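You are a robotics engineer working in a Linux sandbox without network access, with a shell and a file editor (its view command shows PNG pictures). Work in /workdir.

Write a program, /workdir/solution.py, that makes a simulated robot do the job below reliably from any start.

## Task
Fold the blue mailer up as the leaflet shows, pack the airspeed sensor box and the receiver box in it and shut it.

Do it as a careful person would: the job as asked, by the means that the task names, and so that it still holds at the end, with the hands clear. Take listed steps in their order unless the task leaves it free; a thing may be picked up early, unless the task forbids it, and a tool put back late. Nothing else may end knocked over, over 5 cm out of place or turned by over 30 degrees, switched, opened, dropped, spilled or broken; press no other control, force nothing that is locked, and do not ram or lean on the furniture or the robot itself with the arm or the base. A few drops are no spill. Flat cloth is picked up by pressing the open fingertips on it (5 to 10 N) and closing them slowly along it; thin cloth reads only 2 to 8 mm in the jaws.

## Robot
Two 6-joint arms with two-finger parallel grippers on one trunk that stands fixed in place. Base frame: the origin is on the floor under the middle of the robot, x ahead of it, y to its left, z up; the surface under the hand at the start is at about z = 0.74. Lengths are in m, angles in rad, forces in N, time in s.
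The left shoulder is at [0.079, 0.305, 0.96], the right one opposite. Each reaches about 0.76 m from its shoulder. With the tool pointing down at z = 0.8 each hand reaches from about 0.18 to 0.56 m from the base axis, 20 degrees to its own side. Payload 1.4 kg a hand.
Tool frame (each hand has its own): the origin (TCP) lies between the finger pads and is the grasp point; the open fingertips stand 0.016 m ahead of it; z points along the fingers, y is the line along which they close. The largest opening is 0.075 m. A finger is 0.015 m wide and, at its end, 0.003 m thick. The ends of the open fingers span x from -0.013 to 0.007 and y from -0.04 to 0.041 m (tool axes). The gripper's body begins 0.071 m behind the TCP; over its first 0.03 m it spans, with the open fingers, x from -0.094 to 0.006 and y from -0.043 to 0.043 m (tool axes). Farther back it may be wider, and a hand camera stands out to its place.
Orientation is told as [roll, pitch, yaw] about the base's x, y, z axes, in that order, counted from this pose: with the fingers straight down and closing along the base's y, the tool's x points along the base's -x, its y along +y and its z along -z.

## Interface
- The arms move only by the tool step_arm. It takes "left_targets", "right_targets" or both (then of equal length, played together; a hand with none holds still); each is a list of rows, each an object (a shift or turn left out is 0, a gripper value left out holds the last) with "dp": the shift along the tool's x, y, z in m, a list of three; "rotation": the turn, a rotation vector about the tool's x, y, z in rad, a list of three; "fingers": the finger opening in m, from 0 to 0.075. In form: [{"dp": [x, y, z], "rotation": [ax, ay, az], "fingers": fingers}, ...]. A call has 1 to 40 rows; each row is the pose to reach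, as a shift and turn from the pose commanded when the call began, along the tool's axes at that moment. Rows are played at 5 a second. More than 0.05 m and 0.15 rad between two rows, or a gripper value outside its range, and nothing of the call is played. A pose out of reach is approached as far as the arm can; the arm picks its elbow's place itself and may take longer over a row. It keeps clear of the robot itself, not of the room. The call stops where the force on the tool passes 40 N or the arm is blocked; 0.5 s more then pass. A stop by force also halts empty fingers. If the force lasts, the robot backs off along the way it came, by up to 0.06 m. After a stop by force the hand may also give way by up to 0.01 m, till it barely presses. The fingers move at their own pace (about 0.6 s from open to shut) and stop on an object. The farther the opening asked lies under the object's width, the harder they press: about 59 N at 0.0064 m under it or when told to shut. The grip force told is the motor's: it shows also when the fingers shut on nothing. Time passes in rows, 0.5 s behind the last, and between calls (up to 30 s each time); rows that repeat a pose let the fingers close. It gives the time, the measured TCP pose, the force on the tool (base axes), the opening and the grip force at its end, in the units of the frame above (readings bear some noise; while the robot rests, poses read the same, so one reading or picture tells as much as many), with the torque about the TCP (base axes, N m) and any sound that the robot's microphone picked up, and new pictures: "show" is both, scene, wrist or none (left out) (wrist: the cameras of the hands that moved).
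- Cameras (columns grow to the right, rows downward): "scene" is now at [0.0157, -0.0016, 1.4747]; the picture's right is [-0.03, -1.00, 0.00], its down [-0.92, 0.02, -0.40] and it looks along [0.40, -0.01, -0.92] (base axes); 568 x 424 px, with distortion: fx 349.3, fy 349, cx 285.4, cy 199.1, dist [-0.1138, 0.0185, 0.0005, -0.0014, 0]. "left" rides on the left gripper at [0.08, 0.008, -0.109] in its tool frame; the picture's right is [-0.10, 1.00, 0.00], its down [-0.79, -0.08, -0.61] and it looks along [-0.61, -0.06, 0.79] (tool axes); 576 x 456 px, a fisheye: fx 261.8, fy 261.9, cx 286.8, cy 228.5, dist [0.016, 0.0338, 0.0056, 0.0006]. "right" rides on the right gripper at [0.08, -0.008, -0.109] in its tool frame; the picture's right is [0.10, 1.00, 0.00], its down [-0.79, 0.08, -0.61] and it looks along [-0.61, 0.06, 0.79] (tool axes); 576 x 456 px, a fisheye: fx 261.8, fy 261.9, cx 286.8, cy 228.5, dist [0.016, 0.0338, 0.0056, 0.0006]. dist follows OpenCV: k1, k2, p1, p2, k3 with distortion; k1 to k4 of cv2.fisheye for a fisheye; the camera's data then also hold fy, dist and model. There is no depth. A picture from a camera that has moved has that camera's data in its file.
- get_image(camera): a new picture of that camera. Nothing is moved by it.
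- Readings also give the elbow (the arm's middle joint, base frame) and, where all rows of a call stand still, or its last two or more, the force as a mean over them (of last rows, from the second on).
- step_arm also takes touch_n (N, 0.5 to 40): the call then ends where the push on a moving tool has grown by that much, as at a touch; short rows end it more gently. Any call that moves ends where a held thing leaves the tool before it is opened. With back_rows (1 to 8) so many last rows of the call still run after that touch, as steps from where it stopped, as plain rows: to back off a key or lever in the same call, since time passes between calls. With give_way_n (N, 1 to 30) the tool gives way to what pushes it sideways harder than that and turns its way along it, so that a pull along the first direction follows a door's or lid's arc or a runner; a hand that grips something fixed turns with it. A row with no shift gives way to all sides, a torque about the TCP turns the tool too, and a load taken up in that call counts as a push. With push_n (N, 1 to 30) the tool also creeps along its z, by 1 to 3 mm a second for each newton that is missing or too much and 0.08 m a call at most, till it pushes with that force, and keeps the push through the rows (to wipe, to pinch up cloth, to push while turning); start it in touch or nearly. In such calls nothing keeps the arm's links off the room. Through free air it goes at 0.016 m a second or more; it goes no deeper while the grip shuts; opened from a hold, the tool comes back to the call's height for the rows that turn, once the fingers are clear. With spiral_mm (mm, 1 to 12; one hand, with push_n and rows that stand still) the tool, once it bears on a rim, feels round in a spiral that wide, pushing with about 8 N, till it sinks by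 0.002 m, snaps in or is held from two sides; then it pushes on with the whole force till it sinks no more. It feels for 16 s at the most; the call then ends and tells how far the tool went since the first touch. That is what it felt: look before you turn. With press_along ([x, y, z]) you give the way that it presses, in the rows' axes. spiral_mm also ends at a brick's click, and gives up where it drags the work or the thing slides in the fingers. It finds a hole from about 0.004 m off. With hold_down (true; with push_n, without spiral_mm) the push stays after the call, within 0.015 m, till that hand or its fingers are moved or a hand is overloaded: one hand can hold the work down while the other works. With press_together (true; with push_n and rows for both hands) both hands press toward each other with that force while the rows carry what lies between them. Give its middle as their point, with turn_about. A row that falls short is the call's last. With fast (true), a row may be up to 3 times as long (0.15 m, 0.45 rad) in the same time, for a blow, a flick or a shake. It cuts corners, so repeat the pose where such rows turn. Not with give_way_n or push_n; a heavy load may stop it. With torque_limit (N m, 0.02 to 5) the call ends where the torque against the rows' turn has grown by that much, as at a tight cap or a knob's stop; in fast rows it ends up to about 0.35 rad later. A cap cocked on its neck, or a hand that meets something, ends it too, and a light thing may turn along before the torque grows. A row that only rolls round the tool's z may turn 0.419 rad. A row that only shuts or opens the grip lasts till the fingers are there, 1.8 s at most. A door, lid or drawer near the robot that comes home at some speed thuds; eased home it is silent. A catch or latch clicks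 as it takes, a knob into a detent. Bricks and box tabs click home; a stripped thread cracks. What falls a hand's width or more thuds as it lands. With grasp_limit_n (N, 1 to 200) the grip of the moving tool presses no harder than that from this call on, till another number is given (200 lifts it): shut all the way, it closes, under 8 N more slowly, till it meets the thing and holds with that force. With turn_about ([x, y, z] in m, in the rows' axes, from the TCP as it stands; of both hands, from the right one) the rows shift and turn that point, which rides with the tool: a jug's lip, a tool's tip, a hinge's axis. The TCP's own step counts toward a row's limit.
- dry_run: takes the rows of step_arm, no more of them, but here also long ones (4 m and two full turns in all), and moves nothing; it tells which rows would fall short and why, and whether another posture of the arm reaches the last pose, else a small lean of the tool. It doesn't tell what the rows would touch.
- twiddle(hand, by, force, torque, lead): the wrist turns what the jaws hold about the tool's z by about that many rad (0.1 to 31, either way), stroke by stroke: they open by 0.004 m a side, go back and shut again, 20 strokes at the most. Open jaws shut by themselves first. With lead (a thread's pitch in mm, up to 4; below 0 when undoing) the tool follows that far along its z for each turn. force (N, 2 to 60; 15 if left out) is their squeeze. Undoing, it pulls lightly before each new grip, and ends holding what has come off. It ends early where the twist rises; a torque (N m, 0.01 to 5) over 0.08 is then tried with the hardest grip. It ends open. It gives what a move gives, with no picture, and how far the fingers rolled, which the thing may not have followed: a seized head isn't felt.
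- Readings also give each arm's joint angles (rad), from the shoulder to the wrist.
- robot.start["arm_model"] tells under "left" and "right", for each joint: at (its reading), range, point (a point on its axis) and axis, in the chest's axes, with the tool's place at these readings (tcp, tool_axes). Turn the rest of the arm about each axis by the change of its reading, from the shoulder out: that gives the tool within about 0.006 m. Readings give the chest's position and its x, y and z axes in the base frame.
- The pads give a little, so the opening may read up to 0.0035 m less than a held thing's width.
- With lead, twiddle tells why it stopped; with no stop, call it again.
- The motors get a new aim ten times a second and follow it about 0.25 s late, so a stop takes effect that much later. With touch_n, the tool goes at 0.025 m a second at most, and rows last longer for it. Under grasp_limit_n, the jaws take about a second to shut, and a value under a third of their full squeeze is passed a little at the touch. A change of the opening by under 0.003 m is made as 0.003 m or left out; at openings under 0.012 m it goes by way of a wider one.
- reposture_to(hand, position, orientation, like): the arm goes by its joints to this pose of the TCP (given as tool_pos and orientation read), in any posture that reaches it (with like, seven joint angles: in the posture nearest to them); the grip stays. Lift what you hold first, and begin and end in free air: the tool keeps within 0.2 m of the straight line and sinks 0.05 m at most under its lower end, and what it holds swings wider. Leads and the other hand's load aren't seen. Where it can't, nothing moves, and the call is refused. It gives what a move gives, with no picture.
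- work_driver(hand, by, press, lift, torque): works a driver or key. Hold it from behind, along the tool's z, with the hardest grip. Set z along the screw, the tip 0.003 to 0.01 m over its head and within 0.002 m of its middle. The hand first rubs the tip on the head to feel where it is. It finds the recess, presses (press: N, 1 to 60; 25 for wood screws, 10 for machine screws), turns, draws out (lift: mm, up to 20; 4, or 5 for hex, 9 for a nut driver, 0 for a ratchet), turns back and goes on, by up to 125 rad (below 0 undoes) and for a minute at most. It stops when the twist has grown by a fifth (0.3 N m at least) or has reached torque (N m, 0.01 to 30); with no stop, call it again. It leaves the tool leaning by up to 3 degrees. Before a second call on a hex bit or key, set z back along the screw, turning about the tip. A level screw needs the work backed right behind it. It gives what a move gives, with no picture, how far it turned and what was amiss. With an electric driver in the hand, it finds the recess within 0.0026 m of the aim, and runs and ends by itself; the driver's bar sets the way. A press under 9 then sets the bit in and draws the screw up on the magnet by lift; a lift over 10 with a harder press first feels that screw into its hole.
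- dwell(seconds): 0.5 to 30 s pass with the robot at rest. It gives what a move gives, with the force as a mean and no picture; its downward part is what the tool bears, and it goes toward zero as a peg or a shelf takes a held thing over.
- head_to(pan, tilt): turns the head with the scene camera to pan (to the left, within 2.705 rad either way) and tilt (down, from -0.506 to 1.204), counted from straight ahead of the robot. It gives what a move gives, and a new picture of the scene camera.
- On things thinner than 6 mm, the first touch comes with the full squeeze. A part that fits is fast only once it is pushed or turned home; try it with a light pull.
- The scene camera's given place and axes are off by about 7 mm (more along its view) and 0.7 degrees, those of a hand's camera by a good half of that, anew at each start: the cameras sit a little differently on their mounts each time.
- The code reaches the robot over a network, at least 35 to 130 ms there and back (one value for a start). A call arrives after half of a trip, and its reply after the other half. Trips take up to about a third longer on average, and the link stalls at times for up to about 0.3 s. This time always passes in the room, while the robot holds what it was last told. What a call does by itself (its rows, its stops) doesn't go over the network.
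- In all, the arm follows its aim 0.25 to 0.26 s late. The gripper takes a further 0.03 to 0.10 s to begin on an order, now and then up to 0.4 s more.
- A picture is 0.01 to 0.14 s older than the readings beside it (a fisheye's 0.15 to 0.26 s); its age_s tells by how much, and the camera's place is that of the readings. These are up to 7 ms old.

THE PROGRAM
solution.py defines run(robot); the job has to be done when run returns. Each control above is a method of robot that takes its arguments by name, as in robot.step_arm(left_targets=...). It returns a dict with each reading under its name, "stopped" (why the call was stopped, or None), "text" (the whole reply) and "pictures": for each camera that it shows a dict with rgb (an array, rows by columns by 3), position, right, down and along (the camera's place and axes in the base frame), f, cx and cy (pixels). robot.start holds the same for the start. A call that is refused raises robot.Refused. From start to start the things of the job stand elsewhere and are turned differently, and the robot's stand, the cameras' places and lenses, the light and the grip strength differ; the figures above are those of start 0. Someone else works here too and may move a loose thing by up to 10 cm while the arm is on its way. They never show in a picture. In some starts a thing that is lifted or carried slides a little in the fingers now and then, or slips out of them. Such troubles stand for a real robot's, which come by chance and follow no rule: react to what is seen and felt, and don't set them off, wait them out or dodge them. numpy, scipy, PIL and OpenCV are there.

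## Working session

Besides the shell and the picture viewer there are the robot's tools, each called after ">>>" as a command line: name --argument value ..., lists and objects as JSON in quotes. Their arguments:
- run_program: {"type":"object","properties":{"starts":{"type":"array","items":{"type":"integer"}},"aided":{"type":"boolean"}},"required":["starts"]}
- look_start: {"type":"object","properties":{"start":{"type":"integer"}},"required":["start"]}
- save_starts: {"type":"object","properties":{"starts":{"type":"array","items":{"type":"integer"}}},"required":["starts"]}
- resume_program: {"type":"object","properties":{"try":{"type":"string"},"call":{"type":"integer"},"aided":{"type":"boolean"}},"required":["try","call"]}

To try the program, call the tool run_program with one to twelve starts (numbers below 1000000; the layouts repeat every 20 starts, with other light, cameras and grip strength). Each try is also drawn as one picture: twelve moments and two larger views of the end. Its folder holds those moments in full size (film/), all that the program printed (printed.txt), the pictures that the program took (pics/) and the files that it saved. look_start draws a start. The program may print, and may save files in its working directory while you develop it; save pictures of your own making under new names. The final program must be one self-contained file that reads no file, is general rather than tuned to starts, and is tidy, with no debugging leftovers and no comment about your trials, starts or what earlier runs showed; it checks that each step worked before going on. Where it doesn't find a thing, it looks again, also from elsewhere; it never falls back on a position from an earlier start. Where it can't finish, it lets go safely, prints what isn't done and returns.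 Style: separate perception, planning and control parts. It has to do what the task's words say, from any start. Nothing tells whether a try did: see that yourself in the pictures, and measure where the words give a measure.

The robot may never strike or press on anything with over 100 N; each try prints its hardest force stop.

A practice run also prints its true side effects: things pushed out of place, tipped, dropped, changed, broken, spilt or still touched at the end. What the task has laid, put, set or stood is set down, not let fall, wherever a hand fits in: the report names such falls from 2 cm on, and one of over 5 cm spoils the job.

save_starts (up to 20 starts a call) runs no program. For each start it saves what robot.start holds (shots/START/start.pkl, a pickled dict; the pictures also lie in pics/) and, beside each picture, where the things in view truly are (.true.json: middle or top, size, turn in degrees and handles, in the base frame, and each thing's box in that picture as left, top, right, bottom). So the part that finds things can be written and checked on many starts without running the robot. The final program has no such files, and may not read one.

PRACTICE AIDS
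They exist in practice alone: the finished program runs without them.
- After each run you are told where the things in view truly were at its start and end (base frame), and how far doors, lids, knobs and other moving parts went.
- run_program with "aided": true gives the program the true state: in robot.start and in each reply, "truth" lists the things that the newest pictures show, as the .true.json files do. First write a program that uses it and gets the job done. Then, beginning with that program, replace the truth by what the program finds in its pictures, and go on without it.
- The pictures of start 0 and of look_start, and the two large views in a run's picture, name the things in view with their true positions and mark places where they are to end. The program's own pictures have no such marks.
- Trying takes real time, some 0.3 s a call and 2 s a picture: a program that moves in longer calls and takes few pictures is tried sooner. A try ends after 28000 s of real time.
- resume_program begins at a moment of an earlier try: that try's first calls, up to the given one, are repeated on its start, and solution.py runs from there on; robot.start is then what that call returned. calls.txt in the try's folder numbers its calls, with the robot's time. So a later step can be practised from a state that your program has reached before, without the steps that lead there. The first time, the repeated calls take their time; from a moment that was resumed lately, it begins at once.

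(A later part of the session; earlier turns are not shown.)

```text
truly, at the start (base frame, m): blue mailer middle [0.351, -0.069, 0.741], turned -64.0 degrees; airspeed sensor box middle [0.612, 0.164, 0.749], turned 10.0 degrees; blue mailer inside top [0.355, -0.067, 0.743], turned -64.0 degrees; receiver box middle [0.599, -0.231, 0.749], turned 15.0 degrees; clamp bar middle [0.387, -0.565, 0.746], turned -90.0 degrees; leading edge strip middle [0.417, 0.425, 0.765], turned 0.0 degrees; spruce stringer middle [0.417, 0.472, 0.758], turned 0.0 degrees; carbon tube middle [0.417, 0.512, 0.759], turned 0.0 degrees; peg strip middle [0.387, -0.715, 0.749], turned -90.0 degrees; strip holder middle [0.417, 0.43, 0.75], turned -90.0 degrees; trailing edge strip middle [0.417, 0.362, 0.76], turned 0.0 degrees; battery pack middle [0.407, -0.415, 0.75], turned -86.0 degrees; autopilot middle [0.512, -0.415, 0.748], turned -180.0 degrees; tail servo middle [0.487, -0.82, 0.762], turned 0.0 degrees; satellite antenna middle [0.602, -0.415, 0.773], turned -90.0 degrees; antenna holder middle [0.602, -0.415, 0.75], turned -90.0 degrees
truly, at the end (base frame, m): blue mailer left wall top middle [0.421, 0.09, 0.805], turned to 79.9 degrees (shut 90.0, open 0.0); blue mailer right wall top middle [0.42, -0.09, 0.805], turned to 80.3 degrees (shut 90.0, open 0.0); blue mailer left outer wall middle [0.421, 0.093, 0.773], turned to 89.6 degrees (shut 90.0, open 0.0); blue mailer right outer wall middle [0.42, -0.094, 0.773], turned to 89.6 degrees (shut 90.0, open 0.0); blue mailer left inner wall middle [0.421, 0.086, 0.775], turned to 99.3 degrees (shut 90.0, open 0.0); blue mailer right inner wall middle [0.42, -0.087, 0.775], turned to 99.0 degrees (shut 90.0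, open 0.0); blue mailer lid middle [0.42, 0.0, 0.802], turned to 91.2 degrees (shut 90.0, open 0.0); blue mailer front wall middle [0.363, 0.0, 0.773], turned to 89.2 degrees (shut 90.0, open 0.0); trailing edge strip middle [0.417, 0.362, 0.76], turned 0.0 degrees; battery pack middle [0.407, -0.415, 0.75], turned -86.0 degrees; leading edge strip middle [0.417, 0.425, 0.765], turned 0.0 degrees; strip holder middle [0.417, 0.43, 0.75], turned -90.0 degrees; autopilot middle [0.512, -0.415, 0.748], turned -180.0 degrees; spruce stringer middle [0.417, 0.472, 0.758], turned 0.0 degrees; satellite antenna middle [0.602, -0.415, 0.773], turned -90.0 degrees; carbon tube middle [0.417, 0.512, 0.759], turned 0.0 degrees
truly, parts that move: blue mailer right front ear turns from 90 (shut) to 0 (open) degrees: -0 at the start, -14.7 to 162.9 on the way, 89.5 at the end; blue mailer left inner wall turns from 90 (shut) to 0 (open) degrees: 0 at the start, 0 to 111.3 on the way, 99.3 at the end; blue mailer front wall turns from 90 (shut) to 0 (open) degrees: 0 at the start, 0 to 142 on the way, 89.2 at the end; blue mailer right outer wall turns from 90 (shut) to 0 (open) degrees: -0 at the start, -10 to 90.5 on the way, 89.6 at the end; blue mailer left wall top turns from 90 (shut) to 0 (open) degrees: 0 at the start, 0 to 90.9 on the way, 79.9 at the end; blue mailer left back ear turns from 90 (shut) to 0 (open) degrees: 0 at the start, -13.9 to 154.8 on the way, 89.5 at the end; blue mailer right wall top turns from 90 (shut) to 0 (open) degrees: 0 at the start, -0.2 to 98.8 on the way, 80.3 at the end; blue mailer left outer wall turns from 90 (shut) to 0 (open) degrees: -0 at the start, -0 to 91 on the way, 89.6 at the end

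start 67: the program ran to its end; ended at 1154 s after 550 calls; force stops 0; side effects: none; picture: runs/114_start67/film.png
truly, at the start (base frame, m): blue mailer middle [0.422, 0.048, 0.741], turned -83.0 degrees; airspeed sensor box middle [0.621, 0.273, 0.749], turned 85.0 degrees; blue mailer inside top [0.426, 0.048, 0.743], turned -83.0 degrees; receiver box middle [0.667, -0.115, 0.749], turned 167.0 degrees; clamp bar middle [0.437, -0.515, 0.746], turned -90.0 degrees; battery pack middle [0.457, -0.365, 0.75], turned -86.0 degrees; leading edge strip middle [0.467, 0.475, 0.765], turned 0.0 degrees; spruce stringer middle [0.467, 0.522, 0.758], turned 0.0 degrees; trailing edge strip middle [0.467, 0.412, 0.76], turned 0.0 degrees; strip holder middle [0.467, 0.48, 0.75], turned -90.0 degrees; carbon tube middle [0.467, 0.562, 0.759], turned 0.0 degrees; peg strip middle [0.437, -0.665, 0.749], turned -90.0 degrees; blue mailer left inner wall middle [0.399, 0.241, 0.741], turned to 0.0 degrees (shut 90.0, open 0.0); autopilot middle [0.562, -0.365, 0.748], turned -180.0 degrees; blue mailer left wall top middle [0.403, 0.207, 0.741], turned to 0.0 degrees (shut 90.0, open 0.0); blue mailer left front ear middle [0.322, 0.152, 0.741], turned to -0.0 degrees (shut 90.0, open 0.0)
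truly, at the end (base frame, m): blue mailer right wall top middle [0.426, -0.07, 0.805], turned to 80.5 degrees (shut 90.0, open 0.0); blue mailer left wall top middle [0.432, 0.11, 0.805], turned to 78.9 degrees (shut 90.0, open 0.0); blue mailer right outer wall middle [0.426, -0.074, 0.773], turned to 89.6 degrees (shut 90.0, open 0.0); blue mailer right inner wall middle [0.426, -0.067, 0.775], turned to 98.7 degrees (shut 90.0, open 0.0); blue mailer left outer wall middle [0.432, 0.113, 0.773], turned to 89.7 degrees (shut 90.0, open 0.0); blue mailer left inner wall middle [0.432, 0.106, 0.775], turned to 100.4 degrees (shut 90.0, open 0.0); blue mailer lid middle [0.429, 0.02, 0.802], turned to 91.2 degrees (shut 90.0, open 0.0); blue mailer front wall middle [0.372, 0.022, 0.773], turned to 89.2 degrees (shut 90.0, open 0.0); trailing edge strip middle [0.467, 0.412, 0.76], turned 0.0 degrees; battery pack middle [0.457, -0.365, 0.75], turned -86.0 degrees; leading edge strip middle [0.467, 0.475, 0.765], turned 0.0 degrees; strip holder middle [0.467, 0.48, 0.75], turned -90.0 degrees; autopilot middle [0.562, -0.365, 0.748], turned -180.0 degrees; satellite antenna middle [0.652, -0.365, 0.773], turned -90.0 degrees; carbon tube middle [0.467, 0.562, 0.759], turned 0.0 degrees; clamp bar middle [0.437, -0.515, 0.746], turned -90.0 degrees
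truly, parts that move: blue mailer left inner wall turns from 90 (shut) to 0 (open) degrees: 0 at the start, 0 to 111.2 on the way, 100.4 at the end; blue mailer left wall top turns from 90 (shut) to 0 (open) degrees: 0 at the start, 0 to 82 on the way, 78.9 at the end; blue mailer left front ear turns from 90 (shut) to 0 (open) degrees: -0 at the start, -11.4 to 162.1 on the way, 89.5 at the end; blue mailer left outer wall turns from 90 (shut) to 0 (open) degrees: -0 at the start, -0 to 91.2 on the way, 89.7 at the end; blue mailer right front ear turns from 90 (shut) to 0 (open) degrees: -0 at the start, -11.4 to 168.8 on the way, 89.5 at the end; blue mailer right inner wall turns from 90 (shut) to 0 (open) degrees: 0 at the start, 0 to 109.1 on the way, 98.7 at the end; blue mailer front wall turns from 90 (shut) to 0 (open) degrees: 0 at the start, 0 to 140.4 on the way, 89.2 at the end; blue mailer right wall top turns from 90 (shut) to 0 (open) degrees: 0 at the start, -0.1 to 98.5 on the way, 80.5 at the end
fold side (right): stopped in row 3 (left hand): the arm was blocked (forearm on something outside); the commanded pose is now the measured one
fold ears (right): stopped in row 3 (left hand): the arm was blocked (forearm on something outside); the commanded pose is now the measured one

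start 68: the program ran to its end; ended at 948 s after 436 calls; force stops 0; side effects: none; picture: runs/114_start68/film.png
truly, at the start (base frame, m): blue mailer middle [0.273, 0.013, 0.741], turned -97.0 degrees; airspeed sensor box middle [0.512, 0.215, 0.749], turned 42.0 degrees; blue mailer inside top [0.277, 0.013, 0.743], turned -97.0 degrees; receiver box middle [0.42, -0.215, 0.749], turned 17.0 degrees; carbon tube middle [0.317, 0.512, 0.759], turned 0.0 degrees; spruce stringer middle [0.317, 0.472, 0.758], turned 0.0 degrees; leading edge strip middle [0.317, 0.425, 0.765], turned 0.0 degrees; strip holder middle [0.317, 0.43, 0.75], turned -90.0 degrees; battery pack middle [0.307, -0.415, 0.75], turned -86.0 degrees; trailing edge strip middle [0.317, 0.362, 0.76], turned 0.0 degrees; clamp bar middle [0.287, -0.565, 0.746], turned -90.0 degrees; autopilot middle [0.412, -0.415, 0.748], turned -180.0 degrees; satellite antenna middle [0.502, -0.415, 0.773], turned -90.0 degrees; antenna holder middle [0.502, -0.415, 0.75], turned -90.0 degrees; blue mailer right inner wall middle [0.249, -0.179, 0.741], turned to 0.0 degrees (shut 90.0, open 0.0); peg strip middle [0.287, -0.715, 0.749], turned -90.0 degrees
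truly, at the end (base frame, m): blue mailer left wall top middle [0.425, 0.085, 0.805], turned to 80.3 degrees (shut 90.0, open 0.0); blue mailer right wall top middle [0.435, -0.095, 0.805], turned to 80.4 degrees (shut 90.0, open 0.0); blue mailer left outer wall middle [0.425, 0.088, 0.773], turned to 89.6 degrees (shut 90.0, open 0.0); blue mailer left inner wall middle [0.425, 0.081, 0.775], turned to 99.0 degrees (shut 90.0, open 0.0); blue mailer right outer wall middle [0.435, -0.098, 0.773], turned to 89.6 degrees (shut 90.0, open 0.0); blue mailer right inner wall middle [0.435, -0.091, 0.775], turned to 98.9 degrees (shut 90.0, open 0.0); blue mailer lid middle [0.43, -0.005, 0.802], turned to 91.2 degrees (shut 90.0, open 0.0); blue mailer front wall middle [0.373, -0.008, 0.773], turned to 89.2 degrees (shut 90.0, open 0.0); trailing edge strip middle [0.317, 0.362, 0.76], turned 0.0 degrees; battery pack middle [0.307, -0.415, 0.75], turned -86.0 degrees; autopilot middle [0.412, -0.415, 0.748], turned -180.0 degrees; satellite antenna middle [0.502, -0.415, 0.773], turned -90.0 degrees; leading edge strip middle [0.317, 0.425, 0.765], turned 0.0 degrees; strip holder middle [0.317, 0.43, 0.75], turned -90.0 degrees; antenna holder middle [0.502, -0.415, 0.75], turned -90.0 degrees; spruce stringer middle [0.317, 0.472, 0.758], turned 0.0 degrees
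truly, parts that move: blue mailer right inner wall turns from 90 (shut) to 0 (open) degrees: 0 at the start, 0 to 106.8 on the way, 98.9 at the end; blue mailer left wall top turns from 90 (shut) to 0 (open) degrees: 0 at the start, 0 to 91.3 on the way, 80.3 at the end; blue mailer right back ear turns from 90 (shut) to 0 (open) degrees: 0 at the start, -14 to 157 on the way, 89.5 at the end; blue mailer left inner wall turns from 90 (shut) to 0 (open) degrees: 0 at the start, 0 to 112.4 on the way, 99 at the end; blue mailer left outer wall turns from 90 (shut) to 0 (open) degrees: -0 at the start, -0 to 91 on the way, 89.6 at the end; blue mailer right wall top turns from 90 (shut) to 0 (open) degrees: 0 at the start, -0.2 to 99.2 on the way, 80.4 at the end; blue mailer right outer wall turns from 90 (shut) to 0 (open) degrees: -0 at the start, -6.5 to 90.5 on the way, 89.6 at the end; blue mailer left back ear turns from 90 (shut) to 0 (open) degrees: 0 at the start, -14 to 156.2 on the way, 89.5 at the end

start 69: the program ran to its end; ended at 971 s after 445 calls; force stops 0; side effects: none; picture: runs/114_start69/film.png
truly, at the start (base frame, m): blue mailer middle [0.315, -0.036, 0.741], turned -68.0 degrees; airspeed sensor box middle [0.467, 0.218, 0.749], turned -48.0 degrees; blue mailer inside top [0.319, -0.035, 0.743], turned -68.0 degrees; receiver box middle [0.572, -0.236, 0.749], turned -75.0 degrees; carbon tube middle [0.367, 0.462, 0.759], turned 0.0 degrees; spruce stringer middle [0.367, 0.422, 0.758], turned 0.0 degrees; clamp bar middle [0.337, -0.615, 0.746], turned -90.0 degrees; battery pack middle [0.357, -0.465, 0.75], turned -86.0 degrees; leading edge strip middle [0.367, 0.375, 0.765], turned 0.0 degrees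; strip holder middle [0.367, 0.38, 0.75], turned -90.0 degrees; autopilot middle [0.462, -0.465, 0.748], turned -180.0 degrees; trailing edge strip middle [0.367, 0.312, 0.76], turned 0.0 degrees; peg strip middle [0.337, -0.765, 0.749], turned -90.0 degrees; satellite antenna middle [0.552, -0.465, 0.773], turned -90.0 degrees; antenna holder middle [0.552, -0.465, 0.75], turned -90.0 degrees; tail servo middle [0.437, -0.87, 0.762], turned 0.0 degrees
truly, at the end (base frame, m): blue mailer left wall top middle [0.423, 0.058, 0.805], turned to 79.6 degrees (shut 90.0, open 0.0); blue mailer right wall top middle [0.423, -0.122, 0.805], turned to 80.6 degrees (shut 90.0, open 0.0); blue mailer left outer wall middle [0.423, 0.062, 0.773], turned to 89.7 degrees (shut 90.0, open 0.0); blue mailer right outer wall middle [0.423, -0.125, 0.773], turned to 89.6 degrees (shut 90.0, open 0.0); blue mailer left inner wall middle [0.423, 0.055, 0.775], turned to 99.7 degrees (shut 90.0, open 0.0); blue mailer right inner wall middle [0.423, -0.118, 0.775], turned to 98.6 degrees (shut 90.0, open 0.0); blue mailer lid middle [0.424, -0.032, 0.802], turned to 91.2 degrees (shut 90.0, open 0.0); blue mailer front wall middle [0.366, -0.032, 0.773], turned to 89.2 degrees (shut 90.0, open 0.0); trailing edge strip middle [0.367, 0.312, 0.76], turned 0.0 degrees; leading edge strip middle [0.367, 0.375, 0.765], turned 0.0 degrees; strip holder middle [0.367, 0.38, 0.75], turned -90.0 degrees; battery pack middle [0.357, -0.465, 0.75], turned -86.0 degrees; spruce stringer middle [0.367, 0.422, 0.758], turned 0.0 degrees; autopilot middle [0.462, -0.465, 0.748], turned -180.0 degrees; carbon tube middle [0.367, 0.462, 0.759], turned 0.0 degrees; satellite antenna middle [0.552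, -0.465, 0.773], turned -90.0 degrees
truly, parts that move: blue mailer right outer wall turns from 90 (shut) to 0 (open) degrees: -0 at the start, -8.7 to 90.5 on the way, 89.6 at the end; blue mailer right front ear turns from 90 (shut) to 0 (open) degrees: -0 at the start, -12.8 to 165.5 on the way, 89.5 at the end; blue mailer right wall top turns from 90 (shut) to 0 (open) degrees: 0 at the start, -0.1 to 98.9 on the way, 80.6 at the end; blue mailer left back ear turns from 90 (shut) to 0 (open) degrees: 0 at the start, -11 to 154.2 on the way, 89.5 at the end; blue mailer left inner wall turns from 90 (shut) to 0 (open) degrees: 0 at the start, 0 to 111.5 on the way, 99.7 at the end; blue mailer right inner wall turns from 90 (shut) to 0 (open) degrees: 0 at the start, 0 to 109.4 on the way, 98.6 at the end; blue mailer left wall top turns from 90 (shut) to 0 (open) degrees: 0 at the start, 0 to 90.5 on the way, 79.6 at the end; blue mailer left outer wall turns from 90 (shut) to 0 (open) degrees: -0 at the start, -0 to 91 on the way, 89.7 at the end

start 70: the program ran to its end; ended at 921 s after 435 calls; force stops 0; side effects: none; picture: runs/114_start70/film.png
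truly, at the start (base frame, m): blue mailer middle [0.247, -0.039, 0.741], turned -82.0 degrees; airspeed sensor box middle [0.432, 0.213, 0.749], turned 91.0 degrees; blue mailer inside top [0.251, -0.039, 0.743], turned -82.0 degrees; receiver box middle [0.447, -0.272, 0.749], turned 84.0 degrees; carbon tube middle [0.317, 0.462, 0.759], turned 0.0 degrees; spruce stringer middle [0.317, 0.422, 0.758], turned 0.0 degrees; leading edge strip middle [0.317, 0.375, 0.765], turned 0.0 degrees; strip holder middle [0.317, 0.38, 0.75], turned -90.0 degrees; trailing edge strip middle [0.317, 0.312, 0.76], turned 0.0 degrees; blue mailer right outer wall middle [0.265, -0.163, 0.741], turned to -0.0 degrees (shut 90.0, open 0.0); blue mailer right wall top middle [0.27, -0.197, 0.741], turned to 0.0 degrees (shut 90.0, open 0.0); blue mailer right back ear middle [0.349, -0.14, 0.741], turned to 0.0 degrees (shut 90.0, open 0.0); blue mailer right inner wall middle [0.275, -0.231, 0.741], turned to 0.0 degrees (shut 90.0, open 0.0); blue mailer right front ear middle [0.178, -0.165, 0.741], turned to -0.0 degrees (shut 90.0, open 0.0); blue mailer back wall middle [0.334, -0.027, 0.741], turned to -0.0 degrees (shut 90.0, open 0.0); blue mailer right lid wing middle [0.435, -0.118, 0.741], turned to 0.0 degrees (shut 90.0, open 0.0)
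truly, at the end (base frame, m): blue mailer right wall top middle [0.432, -0.117, 0.805], turned to 80.9 degrees (shut 90.0, open 0.0); blue mailer left wall top middle [0.413, 0.062, 0.805], turned to 79.8 degrees (shut 90.0, open 0.0); blue mailer right outer wall middle [0.433, -0.12, 0.773], turned to 89.6 degrees (shut 90.0, open 0.0); blue mailer left outer wall middle [0.412, 0.066, 0.773], turned to 89.6 degrees (shut 90.0, open 0.0); blue mailer right inner wall middle [0.432, -0.113, 0.775], turned to 98.4 degrees (shut 90.0, open 0.0); blue mailer left inner wall middle [0.413, 0.059, 0.775], turned to 99.4 degrees (shut 90.0, open 0.0); blue mailer lid middle [0.423, -0.027, 0.802], turned to 91.2 degrees (shut 90.0, open 0.0); blue mailer front wall middle [0.366, -0.034, 0.773], turned to 89.2 degrees (shut 90.0, open 0.0); trailing edge strip middle [0.317, 0.312, 0.76], turned 0.0 degrees; leading edge strip middle [0.317, 0.375, 0.765], turned 0.0 degrees; strip holder middle [0.317, 0.38, 0.75], turned -90.0 degrees; autopilot middle [0.412, -0.465, 0.748], turned -180.0 degrees; battery pack middle [0.307, -0.465, 0.75], turned -86.0 degrees; satellite antenna middle [0.502, -0.465, 0.773], turned -90.0 degrees; antenna holder middle [0.502, -0.465, 0.75], turned -90.0 degrees; mailer leaflet middle [0.665, -0.028, 0.873], turned -86.0 degrees
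truly, parts that move: blue mailer right outer wall turns from 90 (shut) to 0 (open) degrees: -0 at the start, -6.9 to 90.5 on the way, 89.6 at the end; blue mailer right wall top turns from 90 (shut) to 0 (open) degrees: 0 at the start, -0.2 to 99 on the way, 80.9 at the end; blue mailer right back ear turns from 90 (shut) to 0 (open) degrees: 0 at the start, -13.7 to 156.8 on the way, 89.5 at the end; blue mailer right inner wall turns from 90 (shut) to 0 (open) degrees: 0 at the start, 0 to 106.6 on the way, 98.4 at the end; blue mailer right front ear turns from 90 (shut) to 0 (open) degrees: -0 at the start, -12.6 to 166.6 on the way, 89.5 at the end; blue mailer back wall turns from 90 (shut) to 0 (open) degrees: -0 at the start, -0 to 91.2 on the way, 91.2 at the end; blue mailer right lid wing turns from 90 (shut) to 0 (open) degrees: 0 at the start, 0 to 165.4 on the way, 99.1 at the end; blue mailer left back ear turns from 90 (shut) to 0 (open) degrees: 0 at the start, -13.7 to 154.8 on the way, 89.5 at the end

start 71: the program ran to its end; ended at 1095 s after 568 calls; force stops 0; side effects: none; picture: runs/114_start71/film.png
truly, at the start (base frame, m): blue mailer middle [0.281, -0.11, 0.741], turned -106.0 degrees; airspeed sensor box middle [0.466, 0.136, 0.749], turned -101.0 degrees; blue mailer inside top [0.285, -0.112, 0.743], turned -106.0 degrees; receiver box middle [0.516, -0.346, 0.749], turned -24.0 degrees; carbon tube middle [0.317, 0.412, 0.759], turned 0.0 degrees; spruce stringer middle [0.317, 0.372, 0.758], turned 0.0 degrees; leading edge strip middle [0.317, 0.325, 0.765], turned 0.0 degrees; strip holder middle [0.317, 0.33, 0.75], turned -90.0 degrees; trailing edge strip middle [0.317, 0.262, 0.76],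 turned 0.0 degrees; blue mailer right back ear middle [0.333, -0.245, 0.741], turned to 0.0 degrees (shut 90.0, open 0.0); blue mailer right wall top middle [0.237, -0.264, 0.741], turned to 0.0 degrees (shut 90.0, open 0.0); blue mailer right inner wall middle [0.227, -0.297, 0.741], turned to 0.0 degrees (shut 90.0, open 0.0); blue mailer right outer wall middle [0.247, -0.23, 0.741], turned to -0.0 degrees (shut 90.0, open 0.0); blue mailer right lid wing middle [0.42, -0.26, 0.741], turned to 0.0 degrees (shut 90.0, open 0.0); blue mailer back wall middle [0.366, -0.135, 0.741], turned to -0.0 degrees (shut 90.0, open 0.0); blue mailer lid middle [0.449, -0.159, 0.741], turned to -0.0 degrees (shut 90.0, open 0.0)
truly, at the end (base frame, m): blue mailer middle [0.406, -0.089, 0.741], turned -88.0 degrees; airspeed sensor box middle [0.405, -0.056, 0.752], turned -179.0 degrees; blue mailer inside top [0.41, -0.088, 0.743], turned -88.0 degrees; receiver box middle [0.477, -0.357, 0.749], turned -43.0 degrees; blue mailer right wall top middle [0.41, -0.179, 0.805], turned to 80.5 degrees (shut 90.0, open 0.0); blue mailer left wall top middle [0.402, 0.002, 0.805], turned to 79.5 degrees (shut 90.0, open 0.0); blue mailer right lid wing middle [0.446, -0.166, 0.861], turned to 97.9 degrees (shut 90.0, open 0.0); blue mailer left lid wing middle [0.439, -0.009, 0.861], turned to 98.8 degrees (shut 90.0, open 0.0); blue mailer right outer wall middle [0.41, -0.182, 0.773], turned to 89.6 degrees (shut 90.0, open 0.0); blue mailer right inner wall middle [0.41, -0.175, 0.775], turned to 98.8 degrees (shut 90.0, open 0.0); blue mailer left outer wall middle [0.402, 0.005, 0.773], turned to 89.6 degrees (shut 90.0, open 0.0); blue mailer left inner wall middle [0.402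, -0.002, 0.775], turned to 99.7 degrees (shut 90.0, open 0.0); blue mailer front wall middle [0.349, -0.091, 0.773], turned to 89.5 degrees (shut 90.0, open 0.0); blue mailer lid middle [0.465, -0.086, 0.859], turned to -1.5 degrees (shut 90.0, open 0.0); trailing edge strip middle [0.317, 0.262, 0.76], turned 0.0 degrees; blue mailer tuck flap middle [0.469, -0.086, 0.942], turned to -1.0 degrees (shut 90.0, open 0.0)
truly, parts that move: blue mailer right back ear turns from 90 (shut) to 0 (open) degrees: 0 at the start, -12.8 to 157.1 on the way, 89.5 at the end; blue mailer right wall top turns from 90 (shut) to 0 (open) degrees: 0 at the start, -0.2 to 99.1 on the way, 80.5 at the end; blue mailer right inner wall turns from 90 (shut) to 0 (open) degrees: 0 at the start, 0 to 107.3 on the way, 98.8 at the end; blue mailer right outer wall turns from 90 (shut) to 0 (open) degrees: -0 at the start, -5 to 90.5 on the way, 89.6 at the end; blue mailer right lid wing turns from 90 (shut) to 0 (open) degrees: 0 at the start, 0 to 163.2 on the way, 97.9 at the end; blue mailer back wall turns from 90 (shut) to 0 (open) degrees: -0 at the start, -0 to 91.2 on the way, 89.3 at the end; blue mailer lid turns from 90 (shut) to 0 (open) degrees: -0 at the start, -7 to 10.8 on the way, -1.5 at the end; blue mailer left inner wall turns from 90 (shut) to 0 (open) degrees: 0 at the start, 0 to 110.3 on the way, 99.7 at the end
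set aside (receiver box): the receiver box has moved
set aside (receiver box): the receiver box is not to be seen
set aside (receiver box): the receiver box is not to be seen
set aside (receiver box): the receiver box is not to be seen
pack (receiver box): the receiver box is not to be seen
pack (receiver box): the receiver box is not to be seen
pack (receiver box): the receiver box is not to be seen
pack (receiver box): the receiver box is not to be seen
Gave up: pack (receiver box) does not succeed. Not done: pack (receiver box), fold tuck, shut lid
```

View /workdir/runs/114_start71/film.png

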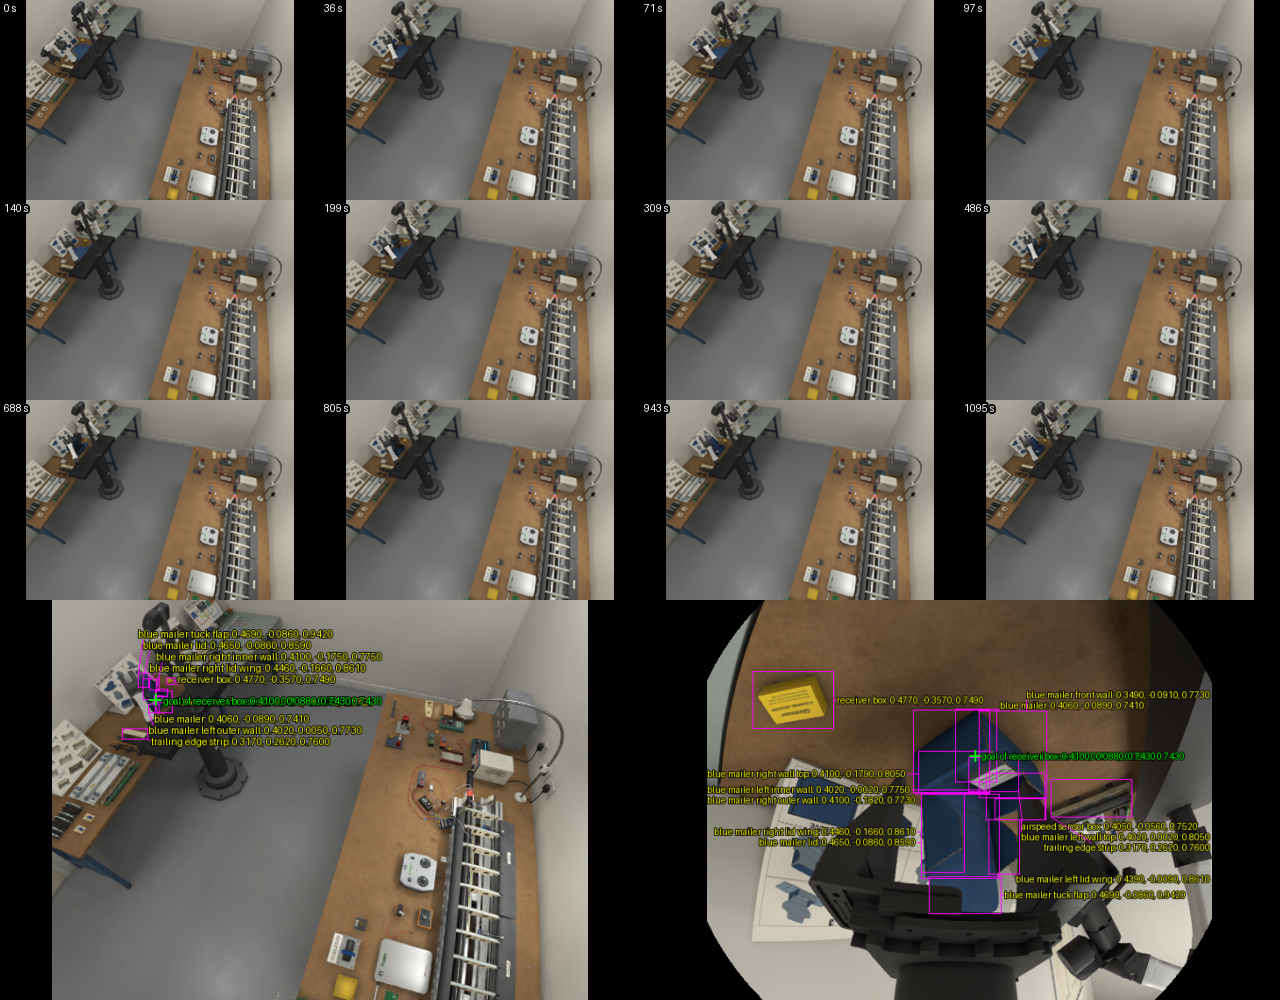

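```bash
cd /workdir; cp solution.py tmp/sol_114.py; ls runs/114_start71 runs/114_start71/pics | head -40; ls runs/114_start71/pics | wc -l; sed -n 30,110p runs/114_start71/calls.txt | cut -c1-150
```

```text
runs/114_start71:
calls.txt
film
film.png
pics
printed.txt
solution.py

runs/114_start71/pics:
000_left.json
000_left.png
000_right.json
000_right.png
000_scene.json
000_scene.png
002_left.json
002_left.png
003_right.json
003_right.png
006_left.json
006_left.png
007_right.json
007_right.png
009_left.json
009_left.png
010_right.json
010_right.png
013_left.json
013_left.png
014_right.json
014_right.png
016_left.json
016_left.png
017_right.json
017_right.png
020_left.json
020_left.png
021_right.json
021_right.png
023_left.json
420
30 30.5 s get_image
31 35.5 s step_arm
32 38.2 s step_arm
33 39.5 s step_arm
34 42.5 s step_arm
35 42.7 s get_image
36 42.9 s get_image
37 45.5 s step_arm
38 48.2 s step_arm
39 51.6 s step_arm
40 54.5 s step_arm
41 54.7 s get_image
42 54.9 s get_image
43 57.3 s step_arm
44 60.0 s step_arm
45 62.8 s step_arm
46 65.7 s step_arm
47 65.9 s get_image
48 66.1 s get_image
49 71.3 s step_arm
50 71.5 s get_image
51 74.2 s step_arm
52 74.3 s get_image
53 77.6 s step_arm
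54 82.9 s step_arm
55 84.6 s step_arm
56 86.2 s step_arm
57 87.5 s step_arm
58 89.3 s step_arm
59 92.2 s step_arm
60 92.3 s get_image
61 92.5 s get_image
62 96.5 s step_arm
63 96.8 s get_image
64 98.2 s step_arm
65 99.5 s step_arm
66 100.6 s step_arm
67 104.5 s step_arm
68 104.6 s get_image
69 104.8 s get_image
70 109.5 s step_arm
71 109.7 s get_image
72 111.1 s step_arm
73 112.4 s step_arm
74 113.5 s step_arm
75 117.2 s step_arm
76 117.3 s get_image
77 117.5 s get_image
78 121.0 s step_arm
79 121.2 s get_image
80 121.4 s get_image
81 123.9 s step_arm
82 124.0 s get_image
83 124.2 s get_image
84 126.2 s step_arm
85 126.4 s get_image
86 126.5 s get_image
87 129.8 s step_arm
88 130.0 s get_image
89 130.2 s get_image
90 132.3 s step_arm
91 132.4 s get_image
92 132.6 s get_image
93 137.1 s step_arm
94 137.2 s get_image
95 138.7 s step_arm
96 140.0 s step_arm
97 141.1 s step_arm
98 144.7 s step_arm
99 144.9 s get_image
100 145.1 s get_image
101 148.5 s step_arm
102 148.6 s get_image
103 148.8 s get_image
104 151.3 s step_arm
105 151.5 s get_image
106 151.6 s get_image
107 153.7 s step_arm
108 153.9 s get_image
109 154.1 s get_image
110 157.3 s step_arm
```

```bash
cd /workdir; ls runs/114_start71/pics/*.png | sed -n 24,50p | xargs -n1 basename | tr '\n' ' '; python - <<'E'
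import cv2,glob,numpy as np
fs=sorted(glob.glob('/workdir/runs/114_start71/pics/*.png'))
sel=[f for f in fs if 60<=int(f.split('/')[-1][:3])<=100 and 'right' in f]
print([f[-13:] for f in sel])
ims=[]
for f in sel[:9]:
    im=cv2.imread(f); cv2.putText(im,f[-13:],(5,20),0,.6,(0,255,255)); ims.append(im)
ims+= [ims[0]*0]*(-len(ims)%3)
cv2.imwrite('/workdir/tmp/a.png',np.vstack([np.hstack(ims[i:i+3]) for i in range(0,len(ims),3)]))
E
```

```text
042_left.png 043_right.png 050_left.png 051_right.png 058_left.png 059_right.png 062_left.png 064_left.png 075_left.png 076_right.png 079_right.png 085_left.png 086_right.png 088_right.png 095_left.png 096_right.png 098_left.png 099_right.png 102_left.png 103_right.png 105_left.png 106_right.png 108_left.png 109_right.png 112_left.png 113_right.png 115_right.png ['076_right.png', '079_right.png', '086_right.png', '088_right.png', '096_right.png', '099_right.png']
```

View /workdir/tmp/a.png

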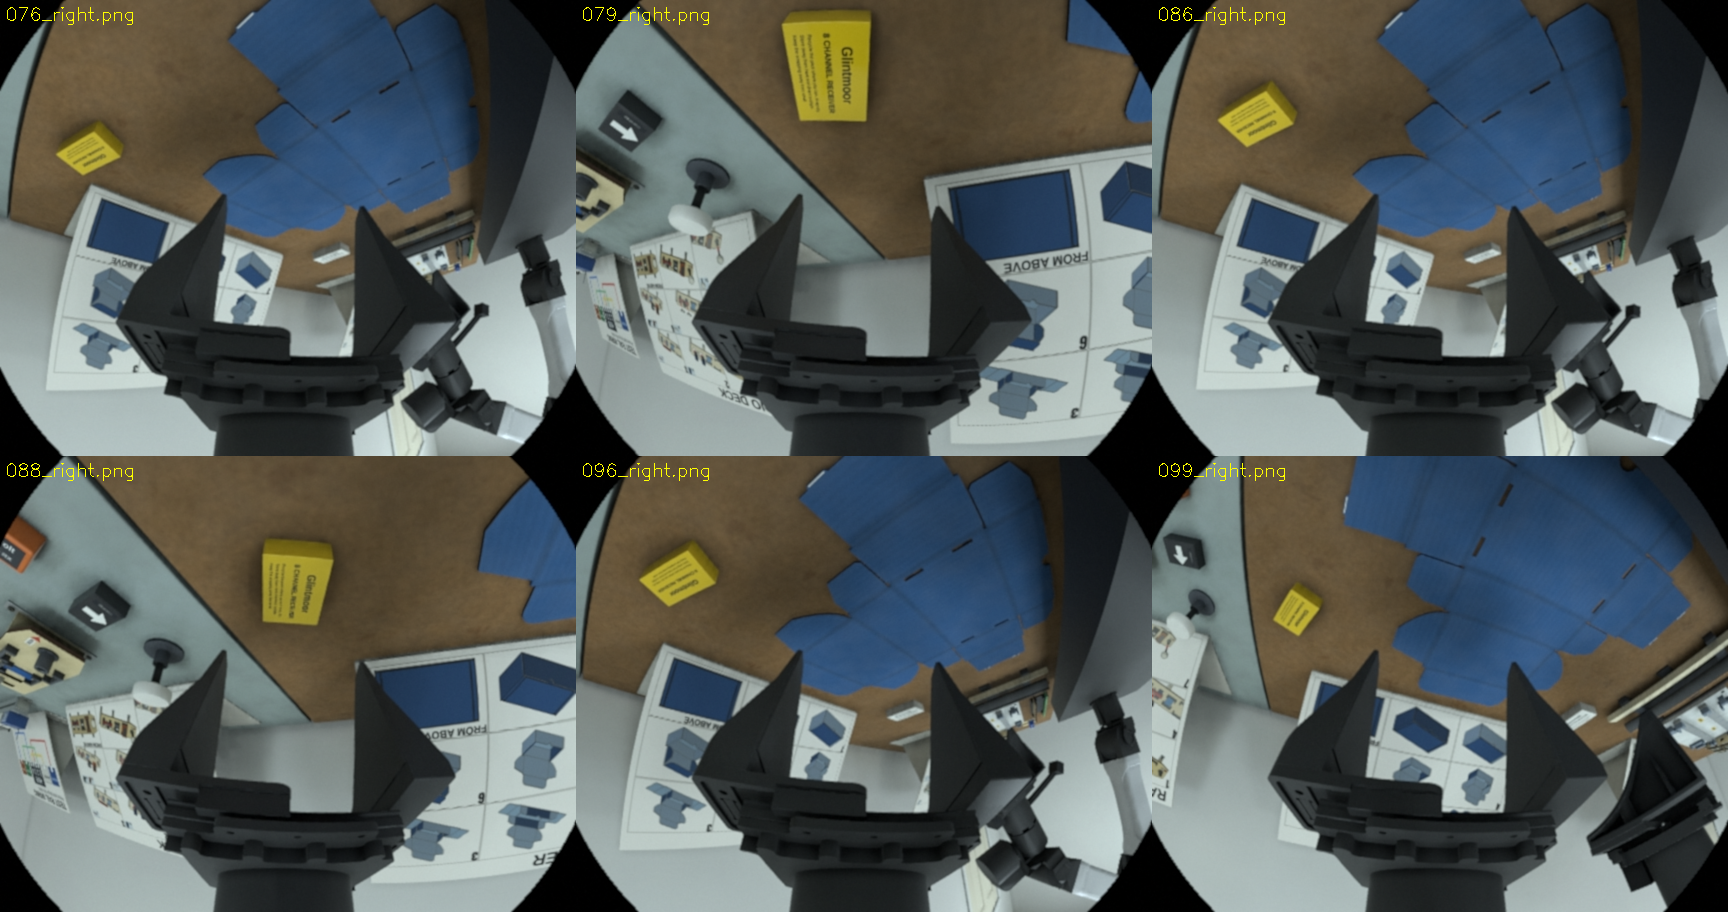

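```bash
cd /workdir; cat > tmp/t14.py <<'E'
import cv2,numpy as np,sys
for f in sys.argv[1:]:
    rgb=cv2.imread(f)[...,::-1]
    red,green,blue=np.moveaxis(cv2.GaussianBlur(rgb.astype(np.float32),(0,0),0.7),2,0)
    bl=(blue-red)/(blue+red+10); ye=(green-blue)/(green+blue+10); re=(red-green)/(red+green+10); hue=ye-2.2*re
    m=(bl<-0.2); print(f[-13:],'n',m.sum(),'hue pct',np.percentile(hue[m],[1,5,25,50,75,95,99]).round(3),'n<-.04',(m&(hue<-.04)).sum(),'th',np.median(np.r_[hue[m&(hue<-.04)],-.125]).round(3),'yel',np.percentile(ye[m],[5,50,95,99]).round(2))
E
python tmp/t14.py runs/114_start71/pics/{076,079,086,088,096,099}_right.png runs/114_start71/pics/{075,085}_left.png
```

```text
076_right.png n 52838 hue pct [-0.037 -0.03  -0.023 -0.018 -0.013  0.021  0.427] n<-.04 348 th -0.045 yel [0.14 0.16 0.2  0.52]
079_right.png n 71582 hue pct [-0.034 -0.028 -0.021 -0.015 -0.008  0.447  0.603] n<-.04 151 th -0.044 yel [0.15 0.17 0.54 0.7 ]
086_right.png n 52759 hue pct [-0.037 -0.03  -0.023 -0.018 -0.012  0.345  0.441] n<-.04 370 th -0.045 yel [0.14 0.16 0.45 0.53]
088_right.png n 72951 hue pct [-0.254 -0.032 -0.023 -0.017 -0.011  0.378  0.447] n<-.04 2012 th -0.232 yel [0.15 0.17 0.46 0.58]
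096_right.png n 53879 hue pct [-0.037 -0.03  -0.023 -0.018 -0.012  0.339  0.444] n<-.04 359 th -0.045 yel [0.14 0.16 0.44 0.54]
099_right.png n 41844 hue pct [-0.037 -0.031 -0.024 -0.02  -0.015  0.014  0.428] n<-.04 249 th -0.046 yel [0.14 0.16 0.19 0.51]
/075_left.png n 51780 hue pct [-0.155 -0.138 -0.124 -0.115 -0.106 -0.088 -0.011] n<-.04 51109 th -0.115 yel [0.17 0.2  0.22 0.25]
/085_left.png n 51825 hue pct [-0.161 -0.141 -0.125 -0.116 -0.105 -0.087 -0.051] n<-.04 51419 th -0.116 yel [0.17 0.2  0.22 0.24]
```

```bash
cd /workdir; cat > tmp/t15.py <<'E'
import cv2,numpy as np,sys,glob,re
seen={}
for d in sorted(glob.glob('/workdir/runs/1[01]*_start*')): 
    if len(glob.glob(d+'/pics/*.png'))>25 and glob.glob(d+'/pics/002_left.png'): seen[int(d.split('start')[1])]=d
R=[]
for s,d in sorted(seen.items()):
    o=[]
    for h in ('left','right'):
        fs=sorted(glob.glob(d+f'/pics/*_{h}.png'))[1:11]; T=[];Bl=[];W=[]
        for f in fs:
            rgb=cv2.GaussianBlur(cv2.imread(f)[...,::-1].astype(np.float32),(0,0),0.7)[::3,::3].reshape(-1,3); r,g,b=rgb.T; bl=(b-r)/(b+r+10)
            T.append(np.median(rgb[bl<-0.2],0)); Bl.append(np.median(rgb[bl>0.25],0))
        T=np.array(T);Bl=np.array(Bl); t=np.median(T,0); b=np.median(Bl,0)
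        lt=np.log(T[:,[0,2]]/T[:,[1]])
        R.append([s,*t,np.log(t[0]/t[1]),np.log(t[2]/t[1]),*lt.std(0),np.log(b[0]/b[1]),np.log(b[2]/b[1]),b[2]])
R=np.array(R); np.set_printoptions(precision=3,suppress=True,linewidth=200)
print(len(R)); print('cols: start R G B lnR/G lnB/G sd sd | blue lnR/G lnB/G B')
for p in (0,5,25,50,75,95,100): print(p,np.percentile(R,p,0)[1:])
print('blue minus table',np.percentile(R[:,8:10]-R[:,4:6],[0,5,50,95,100],0).T)
print(R[R[:,0]==71])
E
python tmp/t15.py
```

```text
106
cols: start R G B lnR/G lnB/G sd sd | blue lnR/G lnB/G B
0 [69.159 53.421 35.896  0.171 -0.509  0.002  0.004 -0.514  0.255 74.674]
5 [78.822 61.48  41.297  0.2   -0.465  0.002  0.005 -0.477  0.285 88.402]
25 [90.421 69.01  46.385  0.245 -0.416  0.003  0.008 -0.42   0.325 98.733]
50 [ 97.091  74.612  50.496   0.268  -0.39    0.004   0.01   -0.397   0.348 107.391]
75 [106.715  81.913  56.478   0.289  -0.366   0.004   0.013  -0.37    0.375 118.495]
95 [125.248  94.248  66.629   0.319  -0.313   0.006   0.019  -0.334   0.407 134.375]
100 [129.06   99.959  70.848   0.36   -0.29    0.007   0.031  -0.31    0.444 143.416]
blue minus table [[-0.71  -0.684 -0.664 -0.643 -0.635]
 [ 0.7    0.717  0.737  0.764  0.781]]
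[[ 71.     99.394  73.187  47.151   0.306  -0.44    0.003   0.008  -0.358   0.305  92.239]
 [ 71.     98.702  83.229  58.796   0.171  -0.348   0.003   0.01   -0.514   0.385 107.855]]
```

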